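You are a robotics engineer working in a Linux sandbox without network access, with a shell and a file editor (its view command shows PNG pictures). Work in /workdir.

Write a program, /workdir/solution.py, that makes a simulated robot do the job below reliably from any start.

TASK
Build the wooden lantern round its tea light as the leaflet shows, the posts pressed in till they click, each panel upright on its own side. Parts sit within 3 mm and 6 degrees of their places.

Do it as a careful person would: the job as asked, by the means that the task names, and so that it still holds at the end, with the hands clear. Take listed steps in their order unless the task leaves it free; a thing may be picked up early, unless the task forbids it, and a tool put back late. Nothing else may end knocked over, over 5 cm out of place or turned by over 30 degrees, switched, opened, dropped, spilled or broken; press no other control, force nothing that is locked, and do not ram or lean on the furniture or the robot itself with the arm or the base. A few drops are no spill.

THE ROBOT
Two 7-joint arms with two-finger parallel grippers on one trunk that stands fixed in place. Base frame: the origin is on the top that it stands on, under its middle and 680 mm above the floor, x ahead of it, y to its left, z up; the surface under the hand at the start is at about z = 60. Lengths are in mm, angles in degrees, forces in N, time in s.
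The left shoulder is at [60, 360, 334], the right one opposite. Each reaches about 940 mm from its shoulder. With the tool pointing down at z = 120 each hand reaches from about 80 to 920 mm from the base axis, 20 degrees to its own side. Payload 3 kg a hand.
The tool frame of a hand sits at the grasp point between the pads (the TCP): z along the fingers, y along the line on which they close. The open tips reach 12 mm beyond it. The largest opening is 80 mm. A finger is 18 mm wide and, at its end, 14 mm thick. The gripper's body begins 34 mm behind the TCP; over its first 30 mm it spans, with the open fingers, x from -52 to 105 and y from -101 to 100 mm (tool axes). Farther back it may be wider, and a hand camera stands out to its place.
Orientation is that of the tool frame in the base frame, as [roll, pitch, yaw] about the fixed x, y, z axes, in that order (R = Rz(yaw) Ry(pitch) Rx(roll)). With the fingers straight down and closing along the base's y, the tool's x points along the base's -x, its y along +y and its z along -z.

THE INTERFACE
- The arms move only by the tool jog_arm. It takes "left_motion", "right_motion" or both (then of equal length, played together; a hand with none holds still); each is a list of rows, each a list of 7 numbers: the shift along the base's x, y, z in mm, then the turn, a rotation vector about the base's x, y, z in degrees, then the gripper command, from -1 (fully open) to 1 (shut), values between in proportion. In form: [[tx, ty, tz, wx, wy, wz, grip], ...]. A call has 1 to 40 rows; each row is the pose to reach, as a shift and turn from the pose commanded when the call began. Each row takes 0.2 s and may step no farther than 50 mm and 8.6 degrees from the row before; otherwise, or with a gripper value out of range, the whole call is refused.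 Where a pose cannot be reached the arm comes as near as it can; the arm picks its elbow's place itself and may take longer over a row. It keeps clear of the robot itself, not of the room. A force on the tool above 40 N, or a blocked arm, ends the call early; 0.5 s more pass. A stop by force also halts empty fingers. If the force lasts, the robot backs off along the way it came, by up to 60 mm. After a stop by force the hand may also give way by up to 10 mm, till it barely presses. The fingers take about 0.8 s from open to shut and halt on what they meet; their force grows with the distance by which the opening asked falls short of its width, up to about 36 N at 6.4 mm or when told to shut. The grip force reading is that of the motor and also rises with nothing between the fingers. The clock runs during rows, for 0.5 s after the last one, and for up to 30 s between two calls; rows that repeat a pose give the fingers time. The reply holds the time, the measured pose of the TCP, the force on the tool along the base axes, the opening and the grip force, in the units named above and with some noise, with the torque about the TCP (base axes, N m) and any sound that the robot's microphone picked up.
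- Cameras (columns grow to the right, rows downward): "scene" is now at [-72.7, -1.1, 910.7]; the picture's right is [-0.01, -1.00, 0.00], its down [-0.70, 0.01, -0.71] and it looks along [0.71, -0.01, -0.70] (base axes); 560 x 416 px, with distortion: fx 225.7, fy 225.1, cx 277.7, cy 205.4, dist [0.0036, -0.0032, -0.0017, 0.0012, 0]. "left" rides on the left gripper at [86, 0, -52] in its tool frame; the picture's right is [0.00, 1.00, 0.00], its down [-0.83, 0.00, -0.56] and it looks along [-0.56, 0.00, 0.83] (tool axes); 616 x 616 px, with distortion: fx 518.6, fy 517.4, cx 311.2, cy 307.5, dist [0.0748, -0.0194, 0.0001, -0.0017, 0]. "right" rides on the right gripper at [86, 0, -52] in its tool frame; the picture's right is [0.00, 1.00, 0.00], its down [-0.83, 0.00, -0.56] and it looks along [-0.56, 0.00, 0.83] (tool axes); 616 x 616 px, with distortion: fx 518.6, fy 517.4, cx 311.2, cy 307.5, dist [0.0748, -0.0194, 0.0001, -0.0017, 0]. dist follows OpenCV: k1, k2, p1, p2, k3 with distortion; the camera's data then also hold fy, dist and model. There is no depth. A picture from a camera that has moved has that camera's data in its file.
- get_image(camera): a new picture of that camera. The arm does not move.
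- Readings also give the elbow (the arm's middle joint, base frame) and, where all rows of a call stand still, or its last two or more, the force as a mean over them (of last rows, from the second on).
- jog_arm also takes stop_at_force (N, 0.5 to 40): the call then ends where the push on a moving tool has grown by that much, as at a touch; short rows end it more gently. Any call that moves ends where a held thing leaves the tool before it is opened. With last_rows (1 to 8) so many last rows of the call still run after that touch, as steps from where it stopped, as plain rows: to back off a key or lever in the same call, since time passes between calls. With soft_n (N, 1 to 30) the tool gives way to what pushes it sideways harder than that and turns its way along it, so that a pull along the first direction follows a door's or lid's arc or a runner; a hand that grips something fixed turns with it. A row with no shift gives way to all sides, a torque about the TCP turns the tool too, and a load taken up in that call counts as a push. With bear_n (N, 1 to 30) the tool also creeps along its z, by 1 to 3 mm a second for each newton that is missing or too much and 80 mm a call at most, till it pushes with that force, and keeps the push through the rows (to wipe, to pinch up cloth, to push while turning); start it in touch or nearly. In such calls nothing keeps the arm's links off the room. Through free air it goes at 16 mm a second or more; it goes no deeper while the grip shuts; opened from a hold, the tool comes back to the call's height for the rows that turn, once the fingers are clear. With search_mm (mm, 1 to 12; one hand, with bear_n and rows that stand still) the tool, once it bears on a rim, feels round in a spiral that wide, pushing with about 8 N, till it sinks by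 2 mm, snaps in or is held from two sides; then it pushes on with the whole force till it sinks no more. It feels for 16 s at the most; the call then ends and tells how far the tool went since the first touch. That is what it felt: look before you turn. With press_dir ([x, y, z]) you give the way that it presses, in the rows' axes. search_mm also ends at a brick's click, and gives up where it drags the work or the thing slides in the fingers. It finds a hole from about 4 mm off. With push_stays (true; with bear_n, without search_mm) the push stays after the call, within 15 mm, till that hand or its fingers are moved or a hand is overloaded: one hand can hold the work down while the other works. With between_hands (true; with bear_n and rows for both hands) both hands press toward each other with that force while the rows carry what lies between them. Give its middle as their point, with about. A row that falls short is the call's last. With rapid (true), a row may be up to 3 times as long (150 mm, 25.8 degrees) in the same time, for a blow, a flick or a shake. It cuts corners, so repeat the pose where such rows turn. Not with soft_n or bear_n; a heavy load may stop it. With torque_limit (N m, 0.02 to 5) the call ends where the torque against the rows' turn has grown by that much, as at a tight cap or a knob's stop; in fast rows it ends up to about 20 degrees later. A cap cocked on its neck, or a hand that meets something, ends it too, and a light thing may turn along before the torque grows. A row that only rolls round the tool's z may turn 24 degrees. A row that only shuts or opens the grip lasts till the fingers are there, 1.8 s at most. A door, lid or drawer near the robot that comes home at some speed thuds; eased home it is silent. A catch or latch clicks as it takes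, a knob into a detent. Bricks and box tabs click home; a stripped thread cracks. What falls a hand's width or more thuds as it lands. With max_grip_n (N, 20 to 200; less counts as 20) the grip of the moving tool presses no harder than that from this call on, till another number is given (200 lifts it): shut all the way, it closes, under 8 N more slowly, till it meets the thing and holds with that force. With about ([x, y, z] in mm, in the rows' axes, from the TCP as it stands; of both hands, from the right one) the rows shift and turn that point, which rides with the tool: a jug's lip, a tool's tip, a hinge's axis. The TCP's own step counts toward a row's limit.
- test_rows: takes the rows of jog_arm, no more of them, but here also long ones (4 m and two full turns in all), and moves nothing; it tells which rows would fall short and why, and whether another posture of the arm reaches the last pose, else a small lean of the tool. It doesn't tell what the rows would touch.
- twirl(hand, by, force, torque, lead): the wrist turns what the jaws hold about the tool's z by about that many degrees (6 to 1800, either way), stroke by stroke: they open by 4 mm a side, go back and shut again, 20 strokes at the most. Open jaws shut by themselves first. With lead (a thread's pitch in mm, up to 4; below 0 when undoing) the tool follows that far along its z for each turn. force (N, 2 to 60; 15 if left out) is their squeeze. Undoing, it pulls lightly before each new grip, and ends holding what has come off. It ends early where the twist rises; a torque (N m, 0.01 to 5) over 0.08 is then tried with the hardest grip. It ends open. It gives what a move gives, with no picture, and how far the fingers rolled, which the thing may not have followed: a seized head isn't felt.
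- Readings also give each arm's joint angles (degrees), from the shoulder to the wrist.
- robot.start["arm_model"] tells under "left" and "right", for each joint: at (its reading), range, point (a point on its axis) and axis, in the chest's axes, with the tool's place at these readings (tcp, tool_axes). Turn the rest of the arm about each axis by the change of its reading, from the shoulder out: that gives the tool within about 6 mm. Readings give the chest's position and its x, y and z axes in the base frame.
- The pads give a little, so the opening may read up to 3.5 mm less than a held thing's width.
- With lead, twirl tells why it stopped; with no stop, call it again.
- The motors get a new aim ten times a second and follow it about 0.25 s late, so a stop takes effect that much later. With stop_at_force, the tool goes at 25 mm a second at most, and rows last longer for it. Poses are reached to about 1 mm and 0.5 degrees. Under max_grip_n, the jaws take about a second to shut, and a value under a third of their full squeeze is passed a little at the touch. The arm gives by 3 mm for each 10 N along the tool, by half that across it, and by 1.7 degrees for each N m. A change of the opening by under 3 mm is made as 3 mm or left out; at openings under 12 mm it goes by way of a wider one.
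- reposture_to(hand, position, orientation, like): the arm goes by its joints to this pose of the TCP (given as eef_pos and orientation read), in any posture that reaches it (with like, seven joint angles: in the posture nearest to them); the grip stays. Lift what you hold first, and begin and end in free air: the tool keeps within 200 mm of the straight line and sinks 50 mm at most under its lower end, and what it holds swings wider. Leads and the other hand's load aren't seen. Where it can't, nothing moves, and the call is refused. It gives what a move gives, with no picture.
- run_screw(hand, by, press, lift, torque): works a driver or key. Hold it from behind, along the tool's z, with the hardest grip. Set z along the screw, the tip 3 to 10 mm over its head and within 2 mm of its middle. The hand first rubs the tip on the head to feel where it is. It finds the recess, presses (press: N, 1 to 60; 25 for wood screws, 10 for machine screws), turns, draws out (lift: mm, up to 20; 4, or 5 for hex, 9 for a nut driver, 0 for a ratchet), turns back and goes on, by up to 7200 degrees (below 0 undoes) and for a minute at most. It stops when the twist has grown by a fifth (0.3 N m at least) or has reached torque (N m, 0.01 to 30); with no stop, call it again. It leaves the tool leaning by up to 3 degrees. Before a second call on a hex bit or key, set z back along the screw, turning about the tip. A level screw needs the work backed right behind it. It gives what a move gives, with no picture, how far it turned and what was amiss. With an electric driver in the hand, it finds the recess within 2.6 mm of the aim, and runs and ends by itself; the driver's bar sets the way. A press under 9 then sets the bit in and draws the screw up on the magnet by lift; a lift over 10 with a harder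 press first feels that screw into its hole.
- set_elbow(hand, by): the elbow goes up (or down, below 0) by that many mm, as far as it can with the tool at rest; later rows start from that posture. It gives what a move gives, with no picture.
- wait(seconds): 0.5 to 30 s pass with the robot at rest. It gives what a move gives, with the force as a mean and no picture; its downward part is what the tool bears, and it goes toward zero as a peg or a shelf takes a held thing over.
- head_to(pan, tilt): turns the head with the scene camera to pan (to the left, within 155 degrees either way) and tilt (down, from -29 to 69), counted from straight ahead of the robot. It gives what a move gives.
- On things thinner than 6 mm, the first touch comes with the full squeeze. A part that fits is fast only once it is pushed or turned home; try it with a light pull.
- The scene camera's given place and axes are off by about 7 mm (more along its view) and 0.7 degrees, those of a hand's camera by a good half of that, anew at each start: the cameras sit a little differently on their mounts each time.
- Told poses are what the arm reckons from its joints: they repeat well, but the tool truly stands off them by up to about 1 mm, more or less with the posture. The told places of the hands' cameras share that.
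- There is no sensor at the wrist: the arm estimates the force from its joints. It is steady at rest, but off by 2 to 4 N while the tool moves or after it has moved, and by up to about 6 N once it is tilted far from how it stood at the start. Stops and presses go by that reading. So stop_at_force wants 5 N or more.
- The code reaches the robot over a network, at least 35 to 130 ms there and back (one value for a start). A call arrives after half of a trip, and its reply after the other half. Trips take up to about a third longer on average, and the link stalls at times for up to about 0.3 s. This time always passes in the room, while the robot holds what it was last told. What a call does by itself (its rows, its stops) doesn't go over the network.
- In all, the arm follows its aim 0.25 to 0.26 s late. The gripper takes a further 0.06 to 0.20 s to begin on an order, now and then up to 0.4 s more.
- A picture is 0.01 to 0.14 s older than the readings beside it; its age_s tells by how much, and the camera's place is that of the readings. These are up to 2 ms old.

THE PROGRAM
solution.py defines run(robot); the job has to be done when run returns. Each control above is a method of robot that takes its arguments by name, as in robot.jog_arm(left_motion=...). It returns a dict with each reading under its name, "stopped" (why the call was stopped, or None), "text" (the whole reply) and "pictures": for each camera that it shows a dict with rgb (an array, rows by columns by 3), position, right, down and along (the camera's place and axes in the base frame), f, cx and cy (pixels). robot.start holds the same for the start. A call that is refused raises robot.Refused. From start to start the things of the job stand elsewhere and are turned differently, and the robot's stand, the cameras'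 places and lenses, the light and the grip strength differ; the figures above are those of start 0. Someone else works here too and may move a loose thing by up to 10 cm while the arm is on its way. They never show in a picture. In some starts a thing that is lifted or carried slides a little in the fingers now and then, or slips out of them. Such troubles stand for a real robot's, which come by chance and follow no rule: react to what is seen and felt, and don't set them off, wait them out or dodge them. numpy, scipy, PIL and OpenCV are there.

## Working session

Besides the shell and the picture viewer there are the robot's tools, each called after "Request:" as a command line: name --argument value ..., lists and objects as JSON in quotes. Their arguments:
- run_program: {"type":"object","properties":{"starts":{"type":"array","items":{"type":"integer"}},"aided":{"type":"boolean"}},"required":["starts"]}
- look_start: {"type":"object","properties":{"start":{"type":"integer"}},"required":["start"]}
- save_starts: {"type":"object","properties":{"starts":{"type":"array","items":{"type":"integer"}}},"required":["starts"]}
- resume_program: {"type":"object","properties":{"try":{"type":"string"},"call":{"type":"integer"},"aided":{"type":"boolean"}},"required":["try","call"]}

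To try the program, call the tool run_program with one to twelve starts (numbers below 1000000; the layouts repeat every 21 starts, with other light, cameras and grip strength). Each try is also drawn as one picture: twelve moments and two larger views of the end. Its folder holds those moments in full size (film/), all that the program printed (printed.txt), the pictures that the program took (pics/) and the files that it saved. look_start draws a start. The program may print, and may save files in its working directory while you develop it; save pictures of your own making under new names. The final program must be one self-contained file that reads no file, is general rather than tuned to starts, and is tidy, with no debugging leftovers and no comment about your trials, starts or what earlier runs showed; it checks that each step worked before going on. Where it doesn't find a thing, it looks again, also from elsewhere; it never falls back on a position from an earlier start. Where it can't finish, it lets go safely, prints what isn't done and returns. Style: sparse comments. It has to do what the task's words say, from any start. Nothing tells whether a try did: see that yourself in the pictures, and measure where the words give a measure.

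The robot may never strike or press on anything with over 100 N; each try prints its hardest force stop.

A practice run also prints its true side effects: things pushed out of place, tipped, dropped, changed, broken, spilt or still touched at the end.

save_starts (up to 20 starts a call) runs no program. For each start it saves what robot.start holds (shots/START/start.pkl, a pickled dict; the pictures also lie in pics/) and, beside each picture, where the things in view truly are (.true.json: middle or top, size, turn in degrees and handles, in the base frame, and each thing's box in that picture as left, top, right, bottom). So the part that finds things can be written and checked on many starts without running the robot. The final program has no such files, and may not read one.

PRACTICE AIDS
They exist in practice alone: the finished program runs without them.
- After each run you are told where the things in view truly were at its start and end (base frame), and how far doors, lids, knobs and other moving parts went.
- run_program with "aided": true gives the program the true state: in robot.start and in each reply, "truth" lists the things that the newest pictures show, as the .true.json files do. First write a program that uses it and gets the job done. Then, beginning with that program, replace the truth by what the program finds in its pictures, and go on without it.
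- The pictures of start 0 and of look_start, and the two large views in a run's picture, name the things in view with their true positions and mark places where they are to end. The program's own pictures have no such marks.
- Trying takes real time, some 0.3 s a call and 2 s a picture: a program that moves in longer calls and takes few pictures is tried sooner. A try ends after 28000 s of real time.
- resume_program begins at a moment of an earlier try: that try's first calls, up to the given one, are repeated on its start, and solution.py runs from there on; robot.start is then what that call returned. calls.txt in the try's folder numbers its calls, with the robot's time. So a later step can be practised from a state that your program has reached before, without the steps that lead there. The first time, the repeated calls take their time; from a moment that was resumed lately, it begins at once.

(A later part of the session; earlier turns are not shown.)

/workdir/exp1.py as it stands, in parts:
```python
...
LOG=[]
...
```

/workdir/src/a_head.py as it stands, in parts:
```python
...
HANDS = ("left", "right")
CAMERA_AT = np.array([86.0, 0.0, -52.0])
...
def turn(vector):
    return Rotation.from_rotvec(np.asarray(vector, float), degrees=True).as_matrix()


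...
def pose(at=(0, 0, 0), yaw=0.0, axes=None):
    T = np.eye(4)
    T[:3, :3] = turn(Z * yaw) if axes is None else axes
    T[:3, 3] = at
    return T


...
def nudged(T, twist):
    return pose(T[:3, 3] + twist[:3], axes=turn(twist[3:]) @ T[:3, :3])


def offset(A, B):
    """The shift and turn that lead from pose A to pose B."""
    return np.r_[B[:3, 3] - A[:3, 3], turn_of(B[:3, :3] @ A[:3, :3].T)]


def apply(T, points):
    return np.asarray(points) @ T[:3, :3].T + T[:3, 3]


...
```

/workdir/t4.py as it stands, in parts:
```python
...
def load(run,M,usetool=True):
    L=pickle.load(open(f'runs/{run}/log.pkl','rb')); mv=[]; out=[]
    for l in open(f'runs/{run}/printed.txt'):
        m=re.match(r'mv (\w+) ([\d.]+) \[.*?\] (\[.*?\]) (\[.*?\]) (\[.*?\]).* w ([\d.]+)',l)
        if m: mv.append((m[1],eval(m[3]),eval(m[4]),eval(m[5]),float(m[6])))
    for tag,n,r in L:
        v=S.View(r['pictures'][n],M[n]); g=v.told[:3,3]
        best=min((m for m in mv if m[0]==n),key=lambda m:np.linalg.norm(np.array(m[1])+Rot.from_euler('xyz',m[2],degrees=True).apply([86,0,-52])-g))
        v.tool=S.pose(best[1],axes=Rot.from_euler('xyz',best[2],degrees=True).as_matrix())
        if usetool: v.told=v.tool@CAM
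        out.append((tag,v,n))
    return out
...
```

View /workdir/v/a.png

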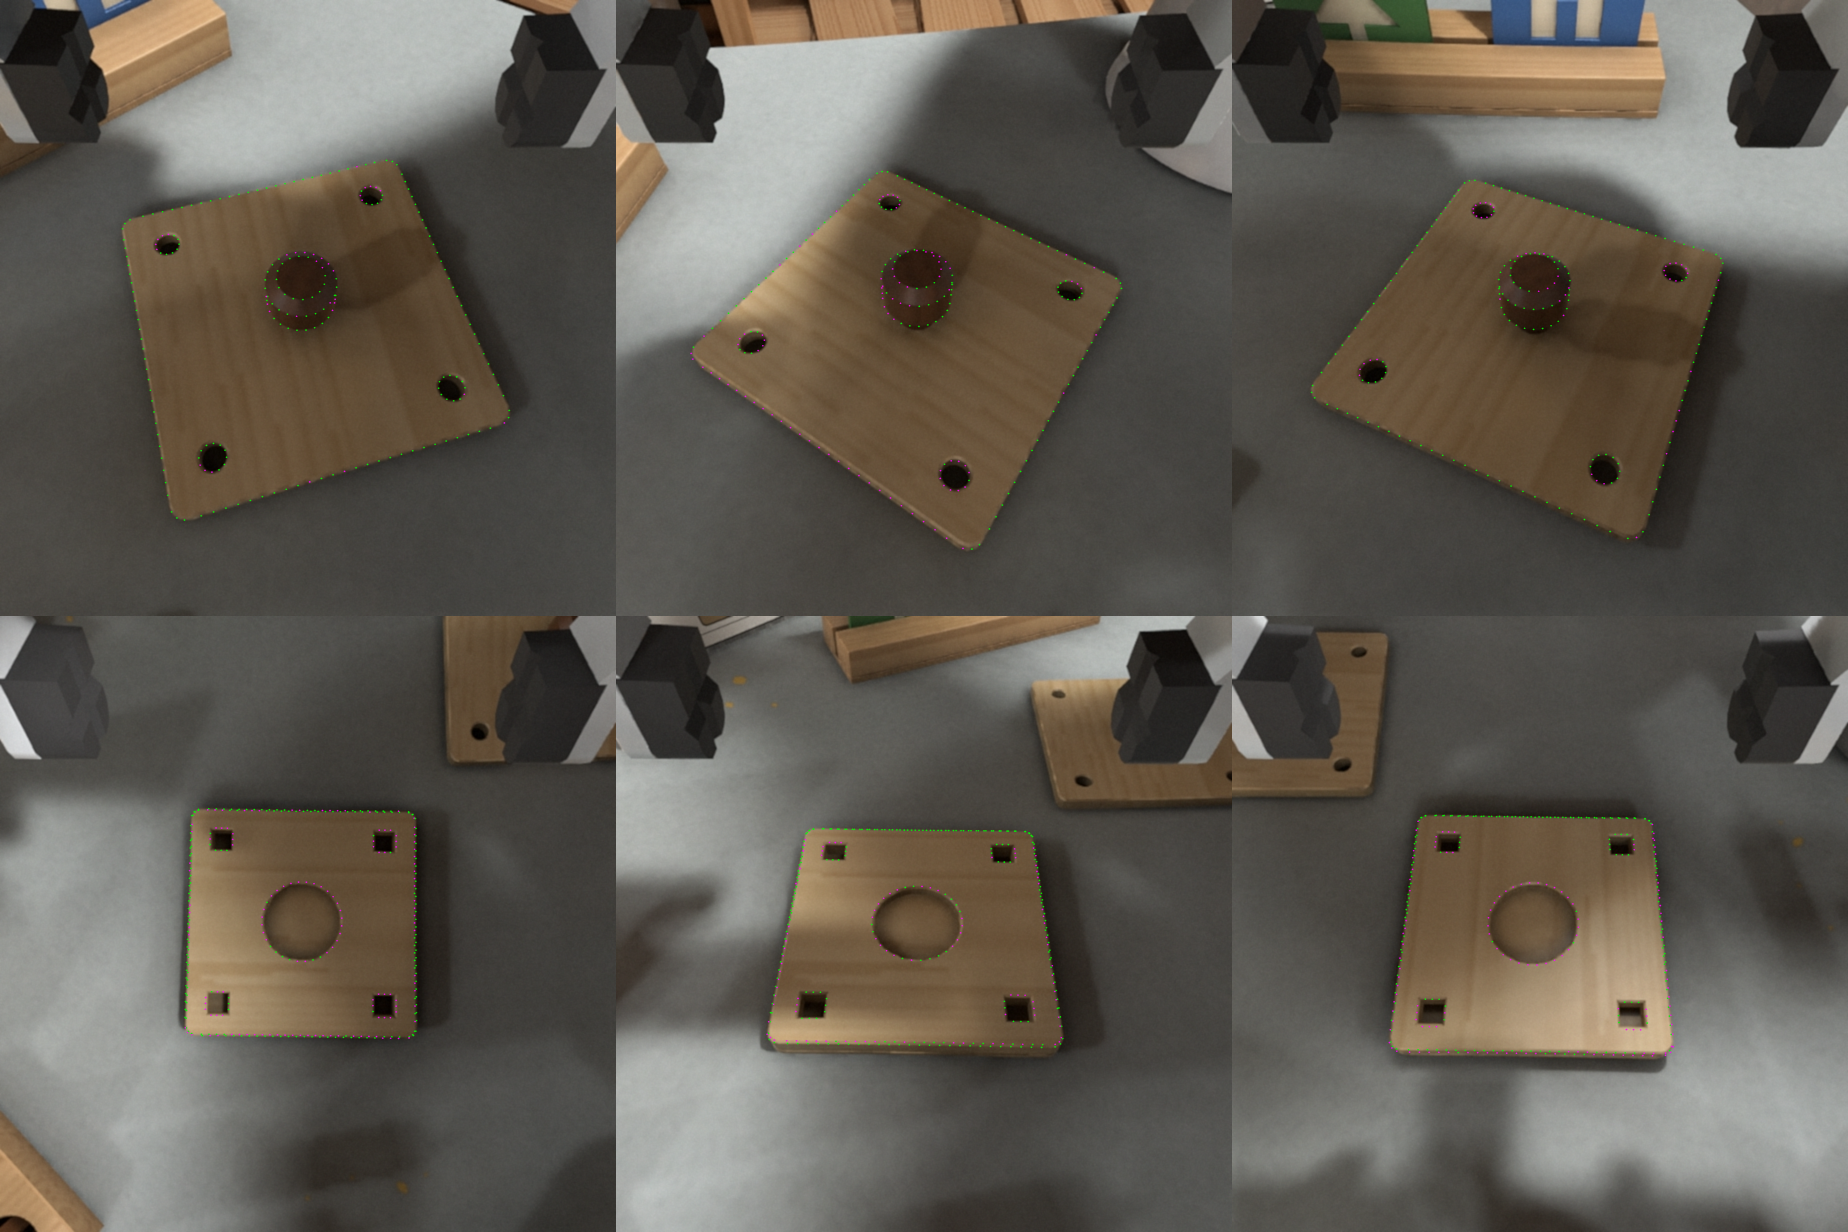

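```bash
cd /workdir; cat > src/d_arm.py <<'E'


# ---------------------------------------------------------------- the arm's geometry

class Chain:
    """Forward and inverse kinematics of one arm, for many postures at once."""

    def __init__(self, start, hand):
        model = start["arm_model"][hand]
        chest = pose(start["chest position"], axes=np.array(start["chest axes"]).T)
        self.zero = np.array(model["at"])
        self.low, self.high = np.array(model["range"]).T
        self.points = apply(chest, model["point"])
        axes = np.array(model["axis"]) @ chest[:3, :3].T
        self.axes = axes / norm(axes, axis=1)[:, None]
        self.cross = np.array([np.cross(np.eye(3), axis) for axis in self.axes])
        self.tool = tool_reading(start, hand)
        self.shoulder = self.points[1]
        self.link_of, self.balls, self.radii = self.cover_links()

    def cover_links(self):
        shoulder, upper, elbow, wrist, flange = self.points[[1, 2, 3, 4, 6]]
        fore = wrist + self.axes[4] * ((elbow - wrist) @ self.axes[4]) * 0.75
        head = flange + self.axes[6] * ((wrist - flange) @ self.axes[6])
        balls = [(0, shoulder - Z * d, r) for d, r in ((0, 95), (90, 70), (170, 70), (250, 90))]
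        balls += [(2, shoulder + (upper - shoulder) * f, 63) for f in (0.3, 0.45, 0.6, 0.8)]
        balls += [(3, elbow + self.axes[3] * d, 58) for d in (-52, 0, 52)]
        balls += [(3, (elbow + fore) / 2, 60)]
        balls += [(4, fore + (wrist - fore) * f, 58) for f in (0, 0.15, 0.3, 0.45)]
        balls += [(4, fore + (wrist - fore) * f + self.axes[5] * d, r) for d in (-75, 75)
                  for f, r in ((0.6, 36), (0.8, 42), (1, 50))]
        balls += [(5, wrist, 54), (5, (wrist + head) / 2, 52), (5, head, 52), (6, (head + flange) / 2, 50),
                  (6, flange * 0.85 + head * 0.15, 46)]
        return (np.array(column) for column in zip(*balls))

    def links(self, q):
        angle = np.radians(q - self.zero)[..., None, None]
        joint = np.zeros((len(q), 7, 4, 4))
        joint[..., :3, :3] = np.eye(3) + np.sin(angle) * self.cross + (1 - np.cos(angle)) * (self.cross @ self.cross)
        joint[..., :3, 3] = self.points - (joint[..., :3, :3] @ self.points[..., None])[..., 0]
        joint[..., 3, 3] = 1
        for k in range(1, 7):
            joint[:, k] = joint[:, k - 1] @ joint[:, k]
        return joint

    def forward(self, q):
        return self.links(q)[:, 6] @ self.tool

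    def spheres(self, q):
        links = self.links(q)[:, self.link_of]
        return (links[..., :3, :3] @ self.balls[..., None])[..., 0] + links[..., :3, 3]

    def solve(self, goals, q, rounds=25):
        """Least joint motion from q to each goal; gives the postures and how far they fall short."""
        q = np.array(q, float)
        for _ in range(rounds + 1):
            links = self.links(q)
            tool = links[:, 6] @ self.tool
            twist = Rotation.from_matrix(goals[:, :3, :3] @ tool[:, :3, :3].transpose(0, 2, 1)).as_rotvec()
            miss = np.c_[goals[:, :3, 3] - tool[:, :3, 3], 200 * twist]
            short = norm(miss, axis=1)
            if _ == rounds or short.max() < 0.3:
                break
            axes = (links[..., :3, :3] @ self.axes[..., None])[..., 0]
            points = (links[..., :3, :3] @ self.points[..., None])[..., 0] + links[..., :3, 3]
            J = np.concatenate([np.cross(axes, tool[:, None, :3, 3] - points), 200 * axes], 2)
            step = np.degrees(J @ np.linalg.solve(J.transpose(0, 2, 1) @ J + 60 * np.eye(6), miss[..., None]))[..., 0]
            step *= np.minimum(1, 20 / (np.abs(step).max(1, keepdims=True) + 1e-9))
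            q = np.clip(q + step, self.low, self.high)
        return q, short


def tool_reading(reply, hand):
    axes = Rotation.from_euler("xyz", reply[hand + "_orientation"], degrees=True).as_matrix()
    return pose(reply[hand + "_eef_pos"], axes=axes)
E
cat > t5.py <<'E'
import types,dev,pickle,re,numpy as np
from scipy.spatial.transform import Rotation as Rot
S=types.ModuleType('S'); exec(''.join(open(f'src/{f}.py').read() for f in ['a_head','d_arm']),S.__dict__)
st=pickle.load(open('shots/7/start.pkl','rb'))
C={h:S.Chain(st,h) for h in S.HANDS}
last={h:(S.tool_reading(st,h),np.array(st[h+'_joint angles'])) for h in S.HANDS}
for l in list(open('runs/006_start7/printed.txt'))[:47]:
    m=re.match(r'mv (\w+) ([\d.]+) \[.*?\] (\[.*?\]) (\[.*?\]) (\[.*?\])',l)
    if not m: continue
    h=m[1]; T=S.pose(eval(m[3]),axes=Rot.from_euler('xyz',eval(m[4]),degrees=True).as_matrix()); q=np.array(eval(m[5]))
    T0,q0=last[h]; d=S.offset(T0,T); qq=q0[None]
    if np.abs(d).max()<3: continue
    for k in range(1,21): qq,sh=C[h].solve(S.nudged(T0,d*k/20)[None],qq)
    print(h,'fk',np.round(np.linalg.norm(C[h].forward(q[None])[0][:3,3]-T[:3,3]),1),q,np.round(qq[0]-q,1))
    last[h]=(T,q)
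E
python3 t5.py
```

```text
left fk 0.4 [  1.3 -13.3  -2.9 110.7  -0.6  82.4  -1.5] [ 0.1 -0.  -0.1  0.1  0.   0.   0.1]
right fk 0.5 [  3.6 -14.5   3.2 120.4   0.8  74.    6.6] [ 0.1  0.1 -0.  -0.1  0.   0.1 -0.1]
right fk 0.3 [  7.1 -27.4   7.7 138.9   3.7  68.2  12.7] [ 0.  -0.  -0.   0.  -0.  -0.1  0. ]
right fk 0.6 [ 29.6 -27.1  22.  149.2  11.7  56.7  -2. ] [ 0.  -0.   0.   0.1 -0.   0.  -0.1]
right fk 0.7 [ 28.6  15.6  26.3 133.6  -0.9  65.8  11.7] [ 0.1 -0.1 -0.2  0.1  0.  -0.  -0. ]
right fk 0.3 [ 33.8 -12.3  30.9 169.1  16.2  22.5   4.2] [ 0.4  0.  -0.4  0.  -0.2  0.   0.3]
right fk 0.4 [ 26.7  -8.5  35.9 164.   37.   24.3  73.3] [-0.4  0.   0.3 -0.   0.  -0.  -0.1]
right fk 0.4 [ 32.6  -7.8  28.3 163.2 -13.4  27.  -62.5] [-44.4 -91.2  64.3  -6.2 102.5  64.7 181.5]
right fk 0.4 [ 23.8  -9.7  27.  138.7   6.5  70.4   1.8] [-0.3 -0.   0.3 -0.   0.  -0.   0. ]
right fk 0.4 [ 18.6  21.5  17.  128.   -0.5  39.7  35.6] [-0.  -0.   0.   0.   0.1  0.   0. ]
right fk 0.9 [ 12.9  18.4  23.2 136.  -15.7  28.  -11.2] [-0.1  0.1  0.2 -0.1 -0.3  0.1  0.2]
right fk 0.2 [ 17.8  -3.3  28.8 135.    2.2  47.9  22.2] [-0.2  0.   0.2  0.   0.1 -0.   0. ]
right fk 0.8 [ 25.3  15.6  31.  124.  -11.6  43.2  40.8] [ 0.1 -0.1 -0.2 -0.   0.1 -0.   0.1]
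right fk 0.6 [ 25.5  30.   37.8 103.2 -35.8  70.5 -33.7] [ 0.8 -0.4 -0.9  0.1  0.5 -0.2 -0.3]
right fk 0.8 [ 20.8  12.4  43.  105.3 -23.8  80.2 -41.6] [-0.5  0.1  0.5  0.1 -0.1  0.   0.1]
right fk 0.8 [  17.1   -6.2   39.6  129.8  -11.6   38.8 -137.9] [-0.9 -0.2  0.8  0.1  0.2 -0.  -0.2]
right fk 0.5 [  19.3   18.8   34.8  123.1  -34.3   32.4 -123.5] [ 0.2 -0.1 -0.2  0.1  0.1 -0.  -0.1]
right fk 0.8 [ 14.5 -13.   32.3 131.1   8.   60.3 -70.7] [-0.5 -0.1  0.5  0.1  0.2  0.  -0.2]
right fk 0.3 [ -5.1 -29.5  40.9 130.3  19.9  73.9  26.3] [ 2.4  0.9 -1.8  0.1 -1.2 -0.4  1.1]
right fk 0.3 [ -1.1 -41.7  42.6 141.5  21.1  60.4  27.9] [-0.3 -0.2  0.2 -0.1  0.2  0.1 -0.2]
right fk 0.4 [-13.9 -21.7  23.7 121.9   8.8  78.    6.4] [-0.2 -0.   0.2  0.   0.1 -0.1 -0.1]
right fk 0.8 [ -0.8  15.4  33.2  73.1 -18.2 105.3 -40.9] [-0.8  0.1  1.   0.1 -0.2  0.1  0.1]
right fk 0.2 [ 17.6  42.4  22.8  30.  -22.4 130.6 -24.9] [-1.8 -0.2  4.4  1.2 -2.5 -0.2  1.1]
right fk 0.4 [  22.2  -65.    -0.1  166.8   18.2   56.4 -120.9] [-2.2 -0.   1.8 -0.2  2.4  0.7 -1.8]
right fk 0.4 [  67.3  -47.5  -23.4  162.6   33.2   75.8 -174. ] [ 0.5 -0.4 -0.5  0.2 -0.3 -0.3  0.5]
right fk 0.6 [  72.6  -34.9  -41.8  148.1   42.    97.4 -175.2] [ 0.  -0.1  0.   0.1 -0.  -0.1  0.1]
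right fk 0.5 [  23.1  -65.3   -0.8  167.    17.4   56.1 -120.1] [-0.7 -0.   0.7  0.   0.8  0.2 -0.6]
right fk 0.7 [-29.9 -54.5   4.  144.5   0.3  62.9 -72.4] [ 0.3  0.1 -0.1  0.  -0.2 -0.   0.2]
left fk 0.4 [ 21.6 -22.4  14.6 138.7   6.2  63.1 -12.9] [ 0.   0.1 -0.  -0.  -0.  -0.1  0. ]
left fk 0.5 [ 33.5  19.4  30.2 117.   -0.2  74.6  19.7] [ 0.2  0.  -0.2 -0.1  0.1  0.   0. ]
left fk 0.6 [ 34.8  -2.7  34.5 153.2   2.9  28.9  21.8] [ 0.1  0.  -0.2  0.1 -0.1 -0.1  0.1]
left fk 0.5 [ 32.7   3.6  33.2 143.9 -18.3  38.1 -54.2] [ 0.1  0.  -0.1 -0.1 -0.1  0.  -0. ]
left fk 1.0 [ 37.9   3.3  29.  145.1  15.2  33.3  74. ] [ 0.3  0.1 -0.2  0.1 -0.  -0.1  0.1]
left fk 0.3 [ 35.2  -6.2  24.9 136.5   3.4  49.   -2.4] [ 0.3  0.  -0.3  0.  -0.2  0.   0.1]
left fk 0.6 [ 42.1  44.5  36.3  94.5 -26.1  60.6  27.7] [  9.8  -3.9 -12.2   0.5  10.3  -2.5  -5.8]
left fk 0.5 [ 33.5  40.7  42.1 107.  -36.6  46.9  -5.2] [-0.5  0.3  0.6 -0.  -0.6  0.2  0.4]
left fk 1.2 [ 47.2  35.9  28.6 107.  -24.4  43.4  69.3] [ 0.5 -0.1 -0.4 -0.   0.3 -0.1 -0.2]
left fk 0.8 [ 44.1  29.4  23.6 125.6 -53.5  11.5  44.3] [-0.6  0.2  0.7 -0.2 -0.7  0.3  0.5]
left fk 0.2 [  0.1 -26.3  34.  138.3  15.9  64.8 -20.7] [-1.4 -0.5  1.2 -0.   0.8  0.2 -0.7]
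left fk 0.5 [ -8.4 -30.6  14.5 137.8   7.6  72.1 -43.3] [-0.1 -0.1  0.1 -0.   0.   0.1 -0. ]
right fk 0.2 [-14.1 -74.1  38.5 151.4  20.6  75.1 -41.2] [ 0.3  0.2 -0.2  0.  -0.3 -0.1  0.3]
left fk 0.4 [ 24.7 -34.    1.3 144.   67.2  58.4 -96.4] [ 1.4  0.1 -1.1 -0.  -0.5 -0.6  0.2]
```

```bash
cd /workdir; cat > solution.py <<'E'
E
cat src/a_head.py src/d_arm.py > solution.py; cat >> solution.py <<'E'
import pickle
DOWN=np.diag([-1.,1,-1])
def run(robot):
    st=robot.start; C={h:Chain(st,h) for h in HANDS}; LOG=[]; last=[st]
    def go(h,T):
        c=C[h]; s=1 if h=='left' else -1
        d=T[:3,3]-c.shoulder; az=np.degrees(np.arctan2(d[1],d[0]))
        q,sh=c.solve(T[None],np.array([[-s*az,-10,0,120,0,70,-s*az]]),40)
        r=robot.reposture_to(hand=h,position=list(T[:3,3]),orientation=list(Rotation.from_matrix(T[:3,:3]).as_euler('xyz',degrees=True)),like=list(q[0]))
        print(h,r['t'],np.round(q[0],1),r[h+'_joint angles'],np.round(offset(T,tool_reading(r,h)),1),r['stopped']); last[0]=r
    rows={}
    for h in HANDS:
        dz=480-st[h+'_eef_pos'][2]; rows[h+'_motion']=[[0,0,dz*k/6,0,0,0,-.5] for k in range(1,7)]
    robot.jog_arm(**rows)
    park={h:pose([412,s*607,480],axes=DOWN) for h,s in zip(HANDS,(1,-1))}
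    go('right',park['right'])
    for h,s in zip(HANDS,(1,-1)):
        for x,z,p in [(560,530,10),(470,580,34),(250,560,30)]:
            R=DOWN@turn(Y*p); T=pose(np.array([x,s*170,z])-R@CAMERA_AT,axes=R); go(h,T)
            r=robot.get_image(camera=h); LOG.append((h,r['pictures'][h],tool_reading(last[0],h),last[0][h+'_width'],r.get('truth')))
        go(h,park[h])
    r=robot.get_image(camera='scene')
    pickle.dump((LOG,r,{k:v for k,v in st.items() if k!='pictures'}),open('survey.pkl','wb'))
E
```

```text
(no output)
```

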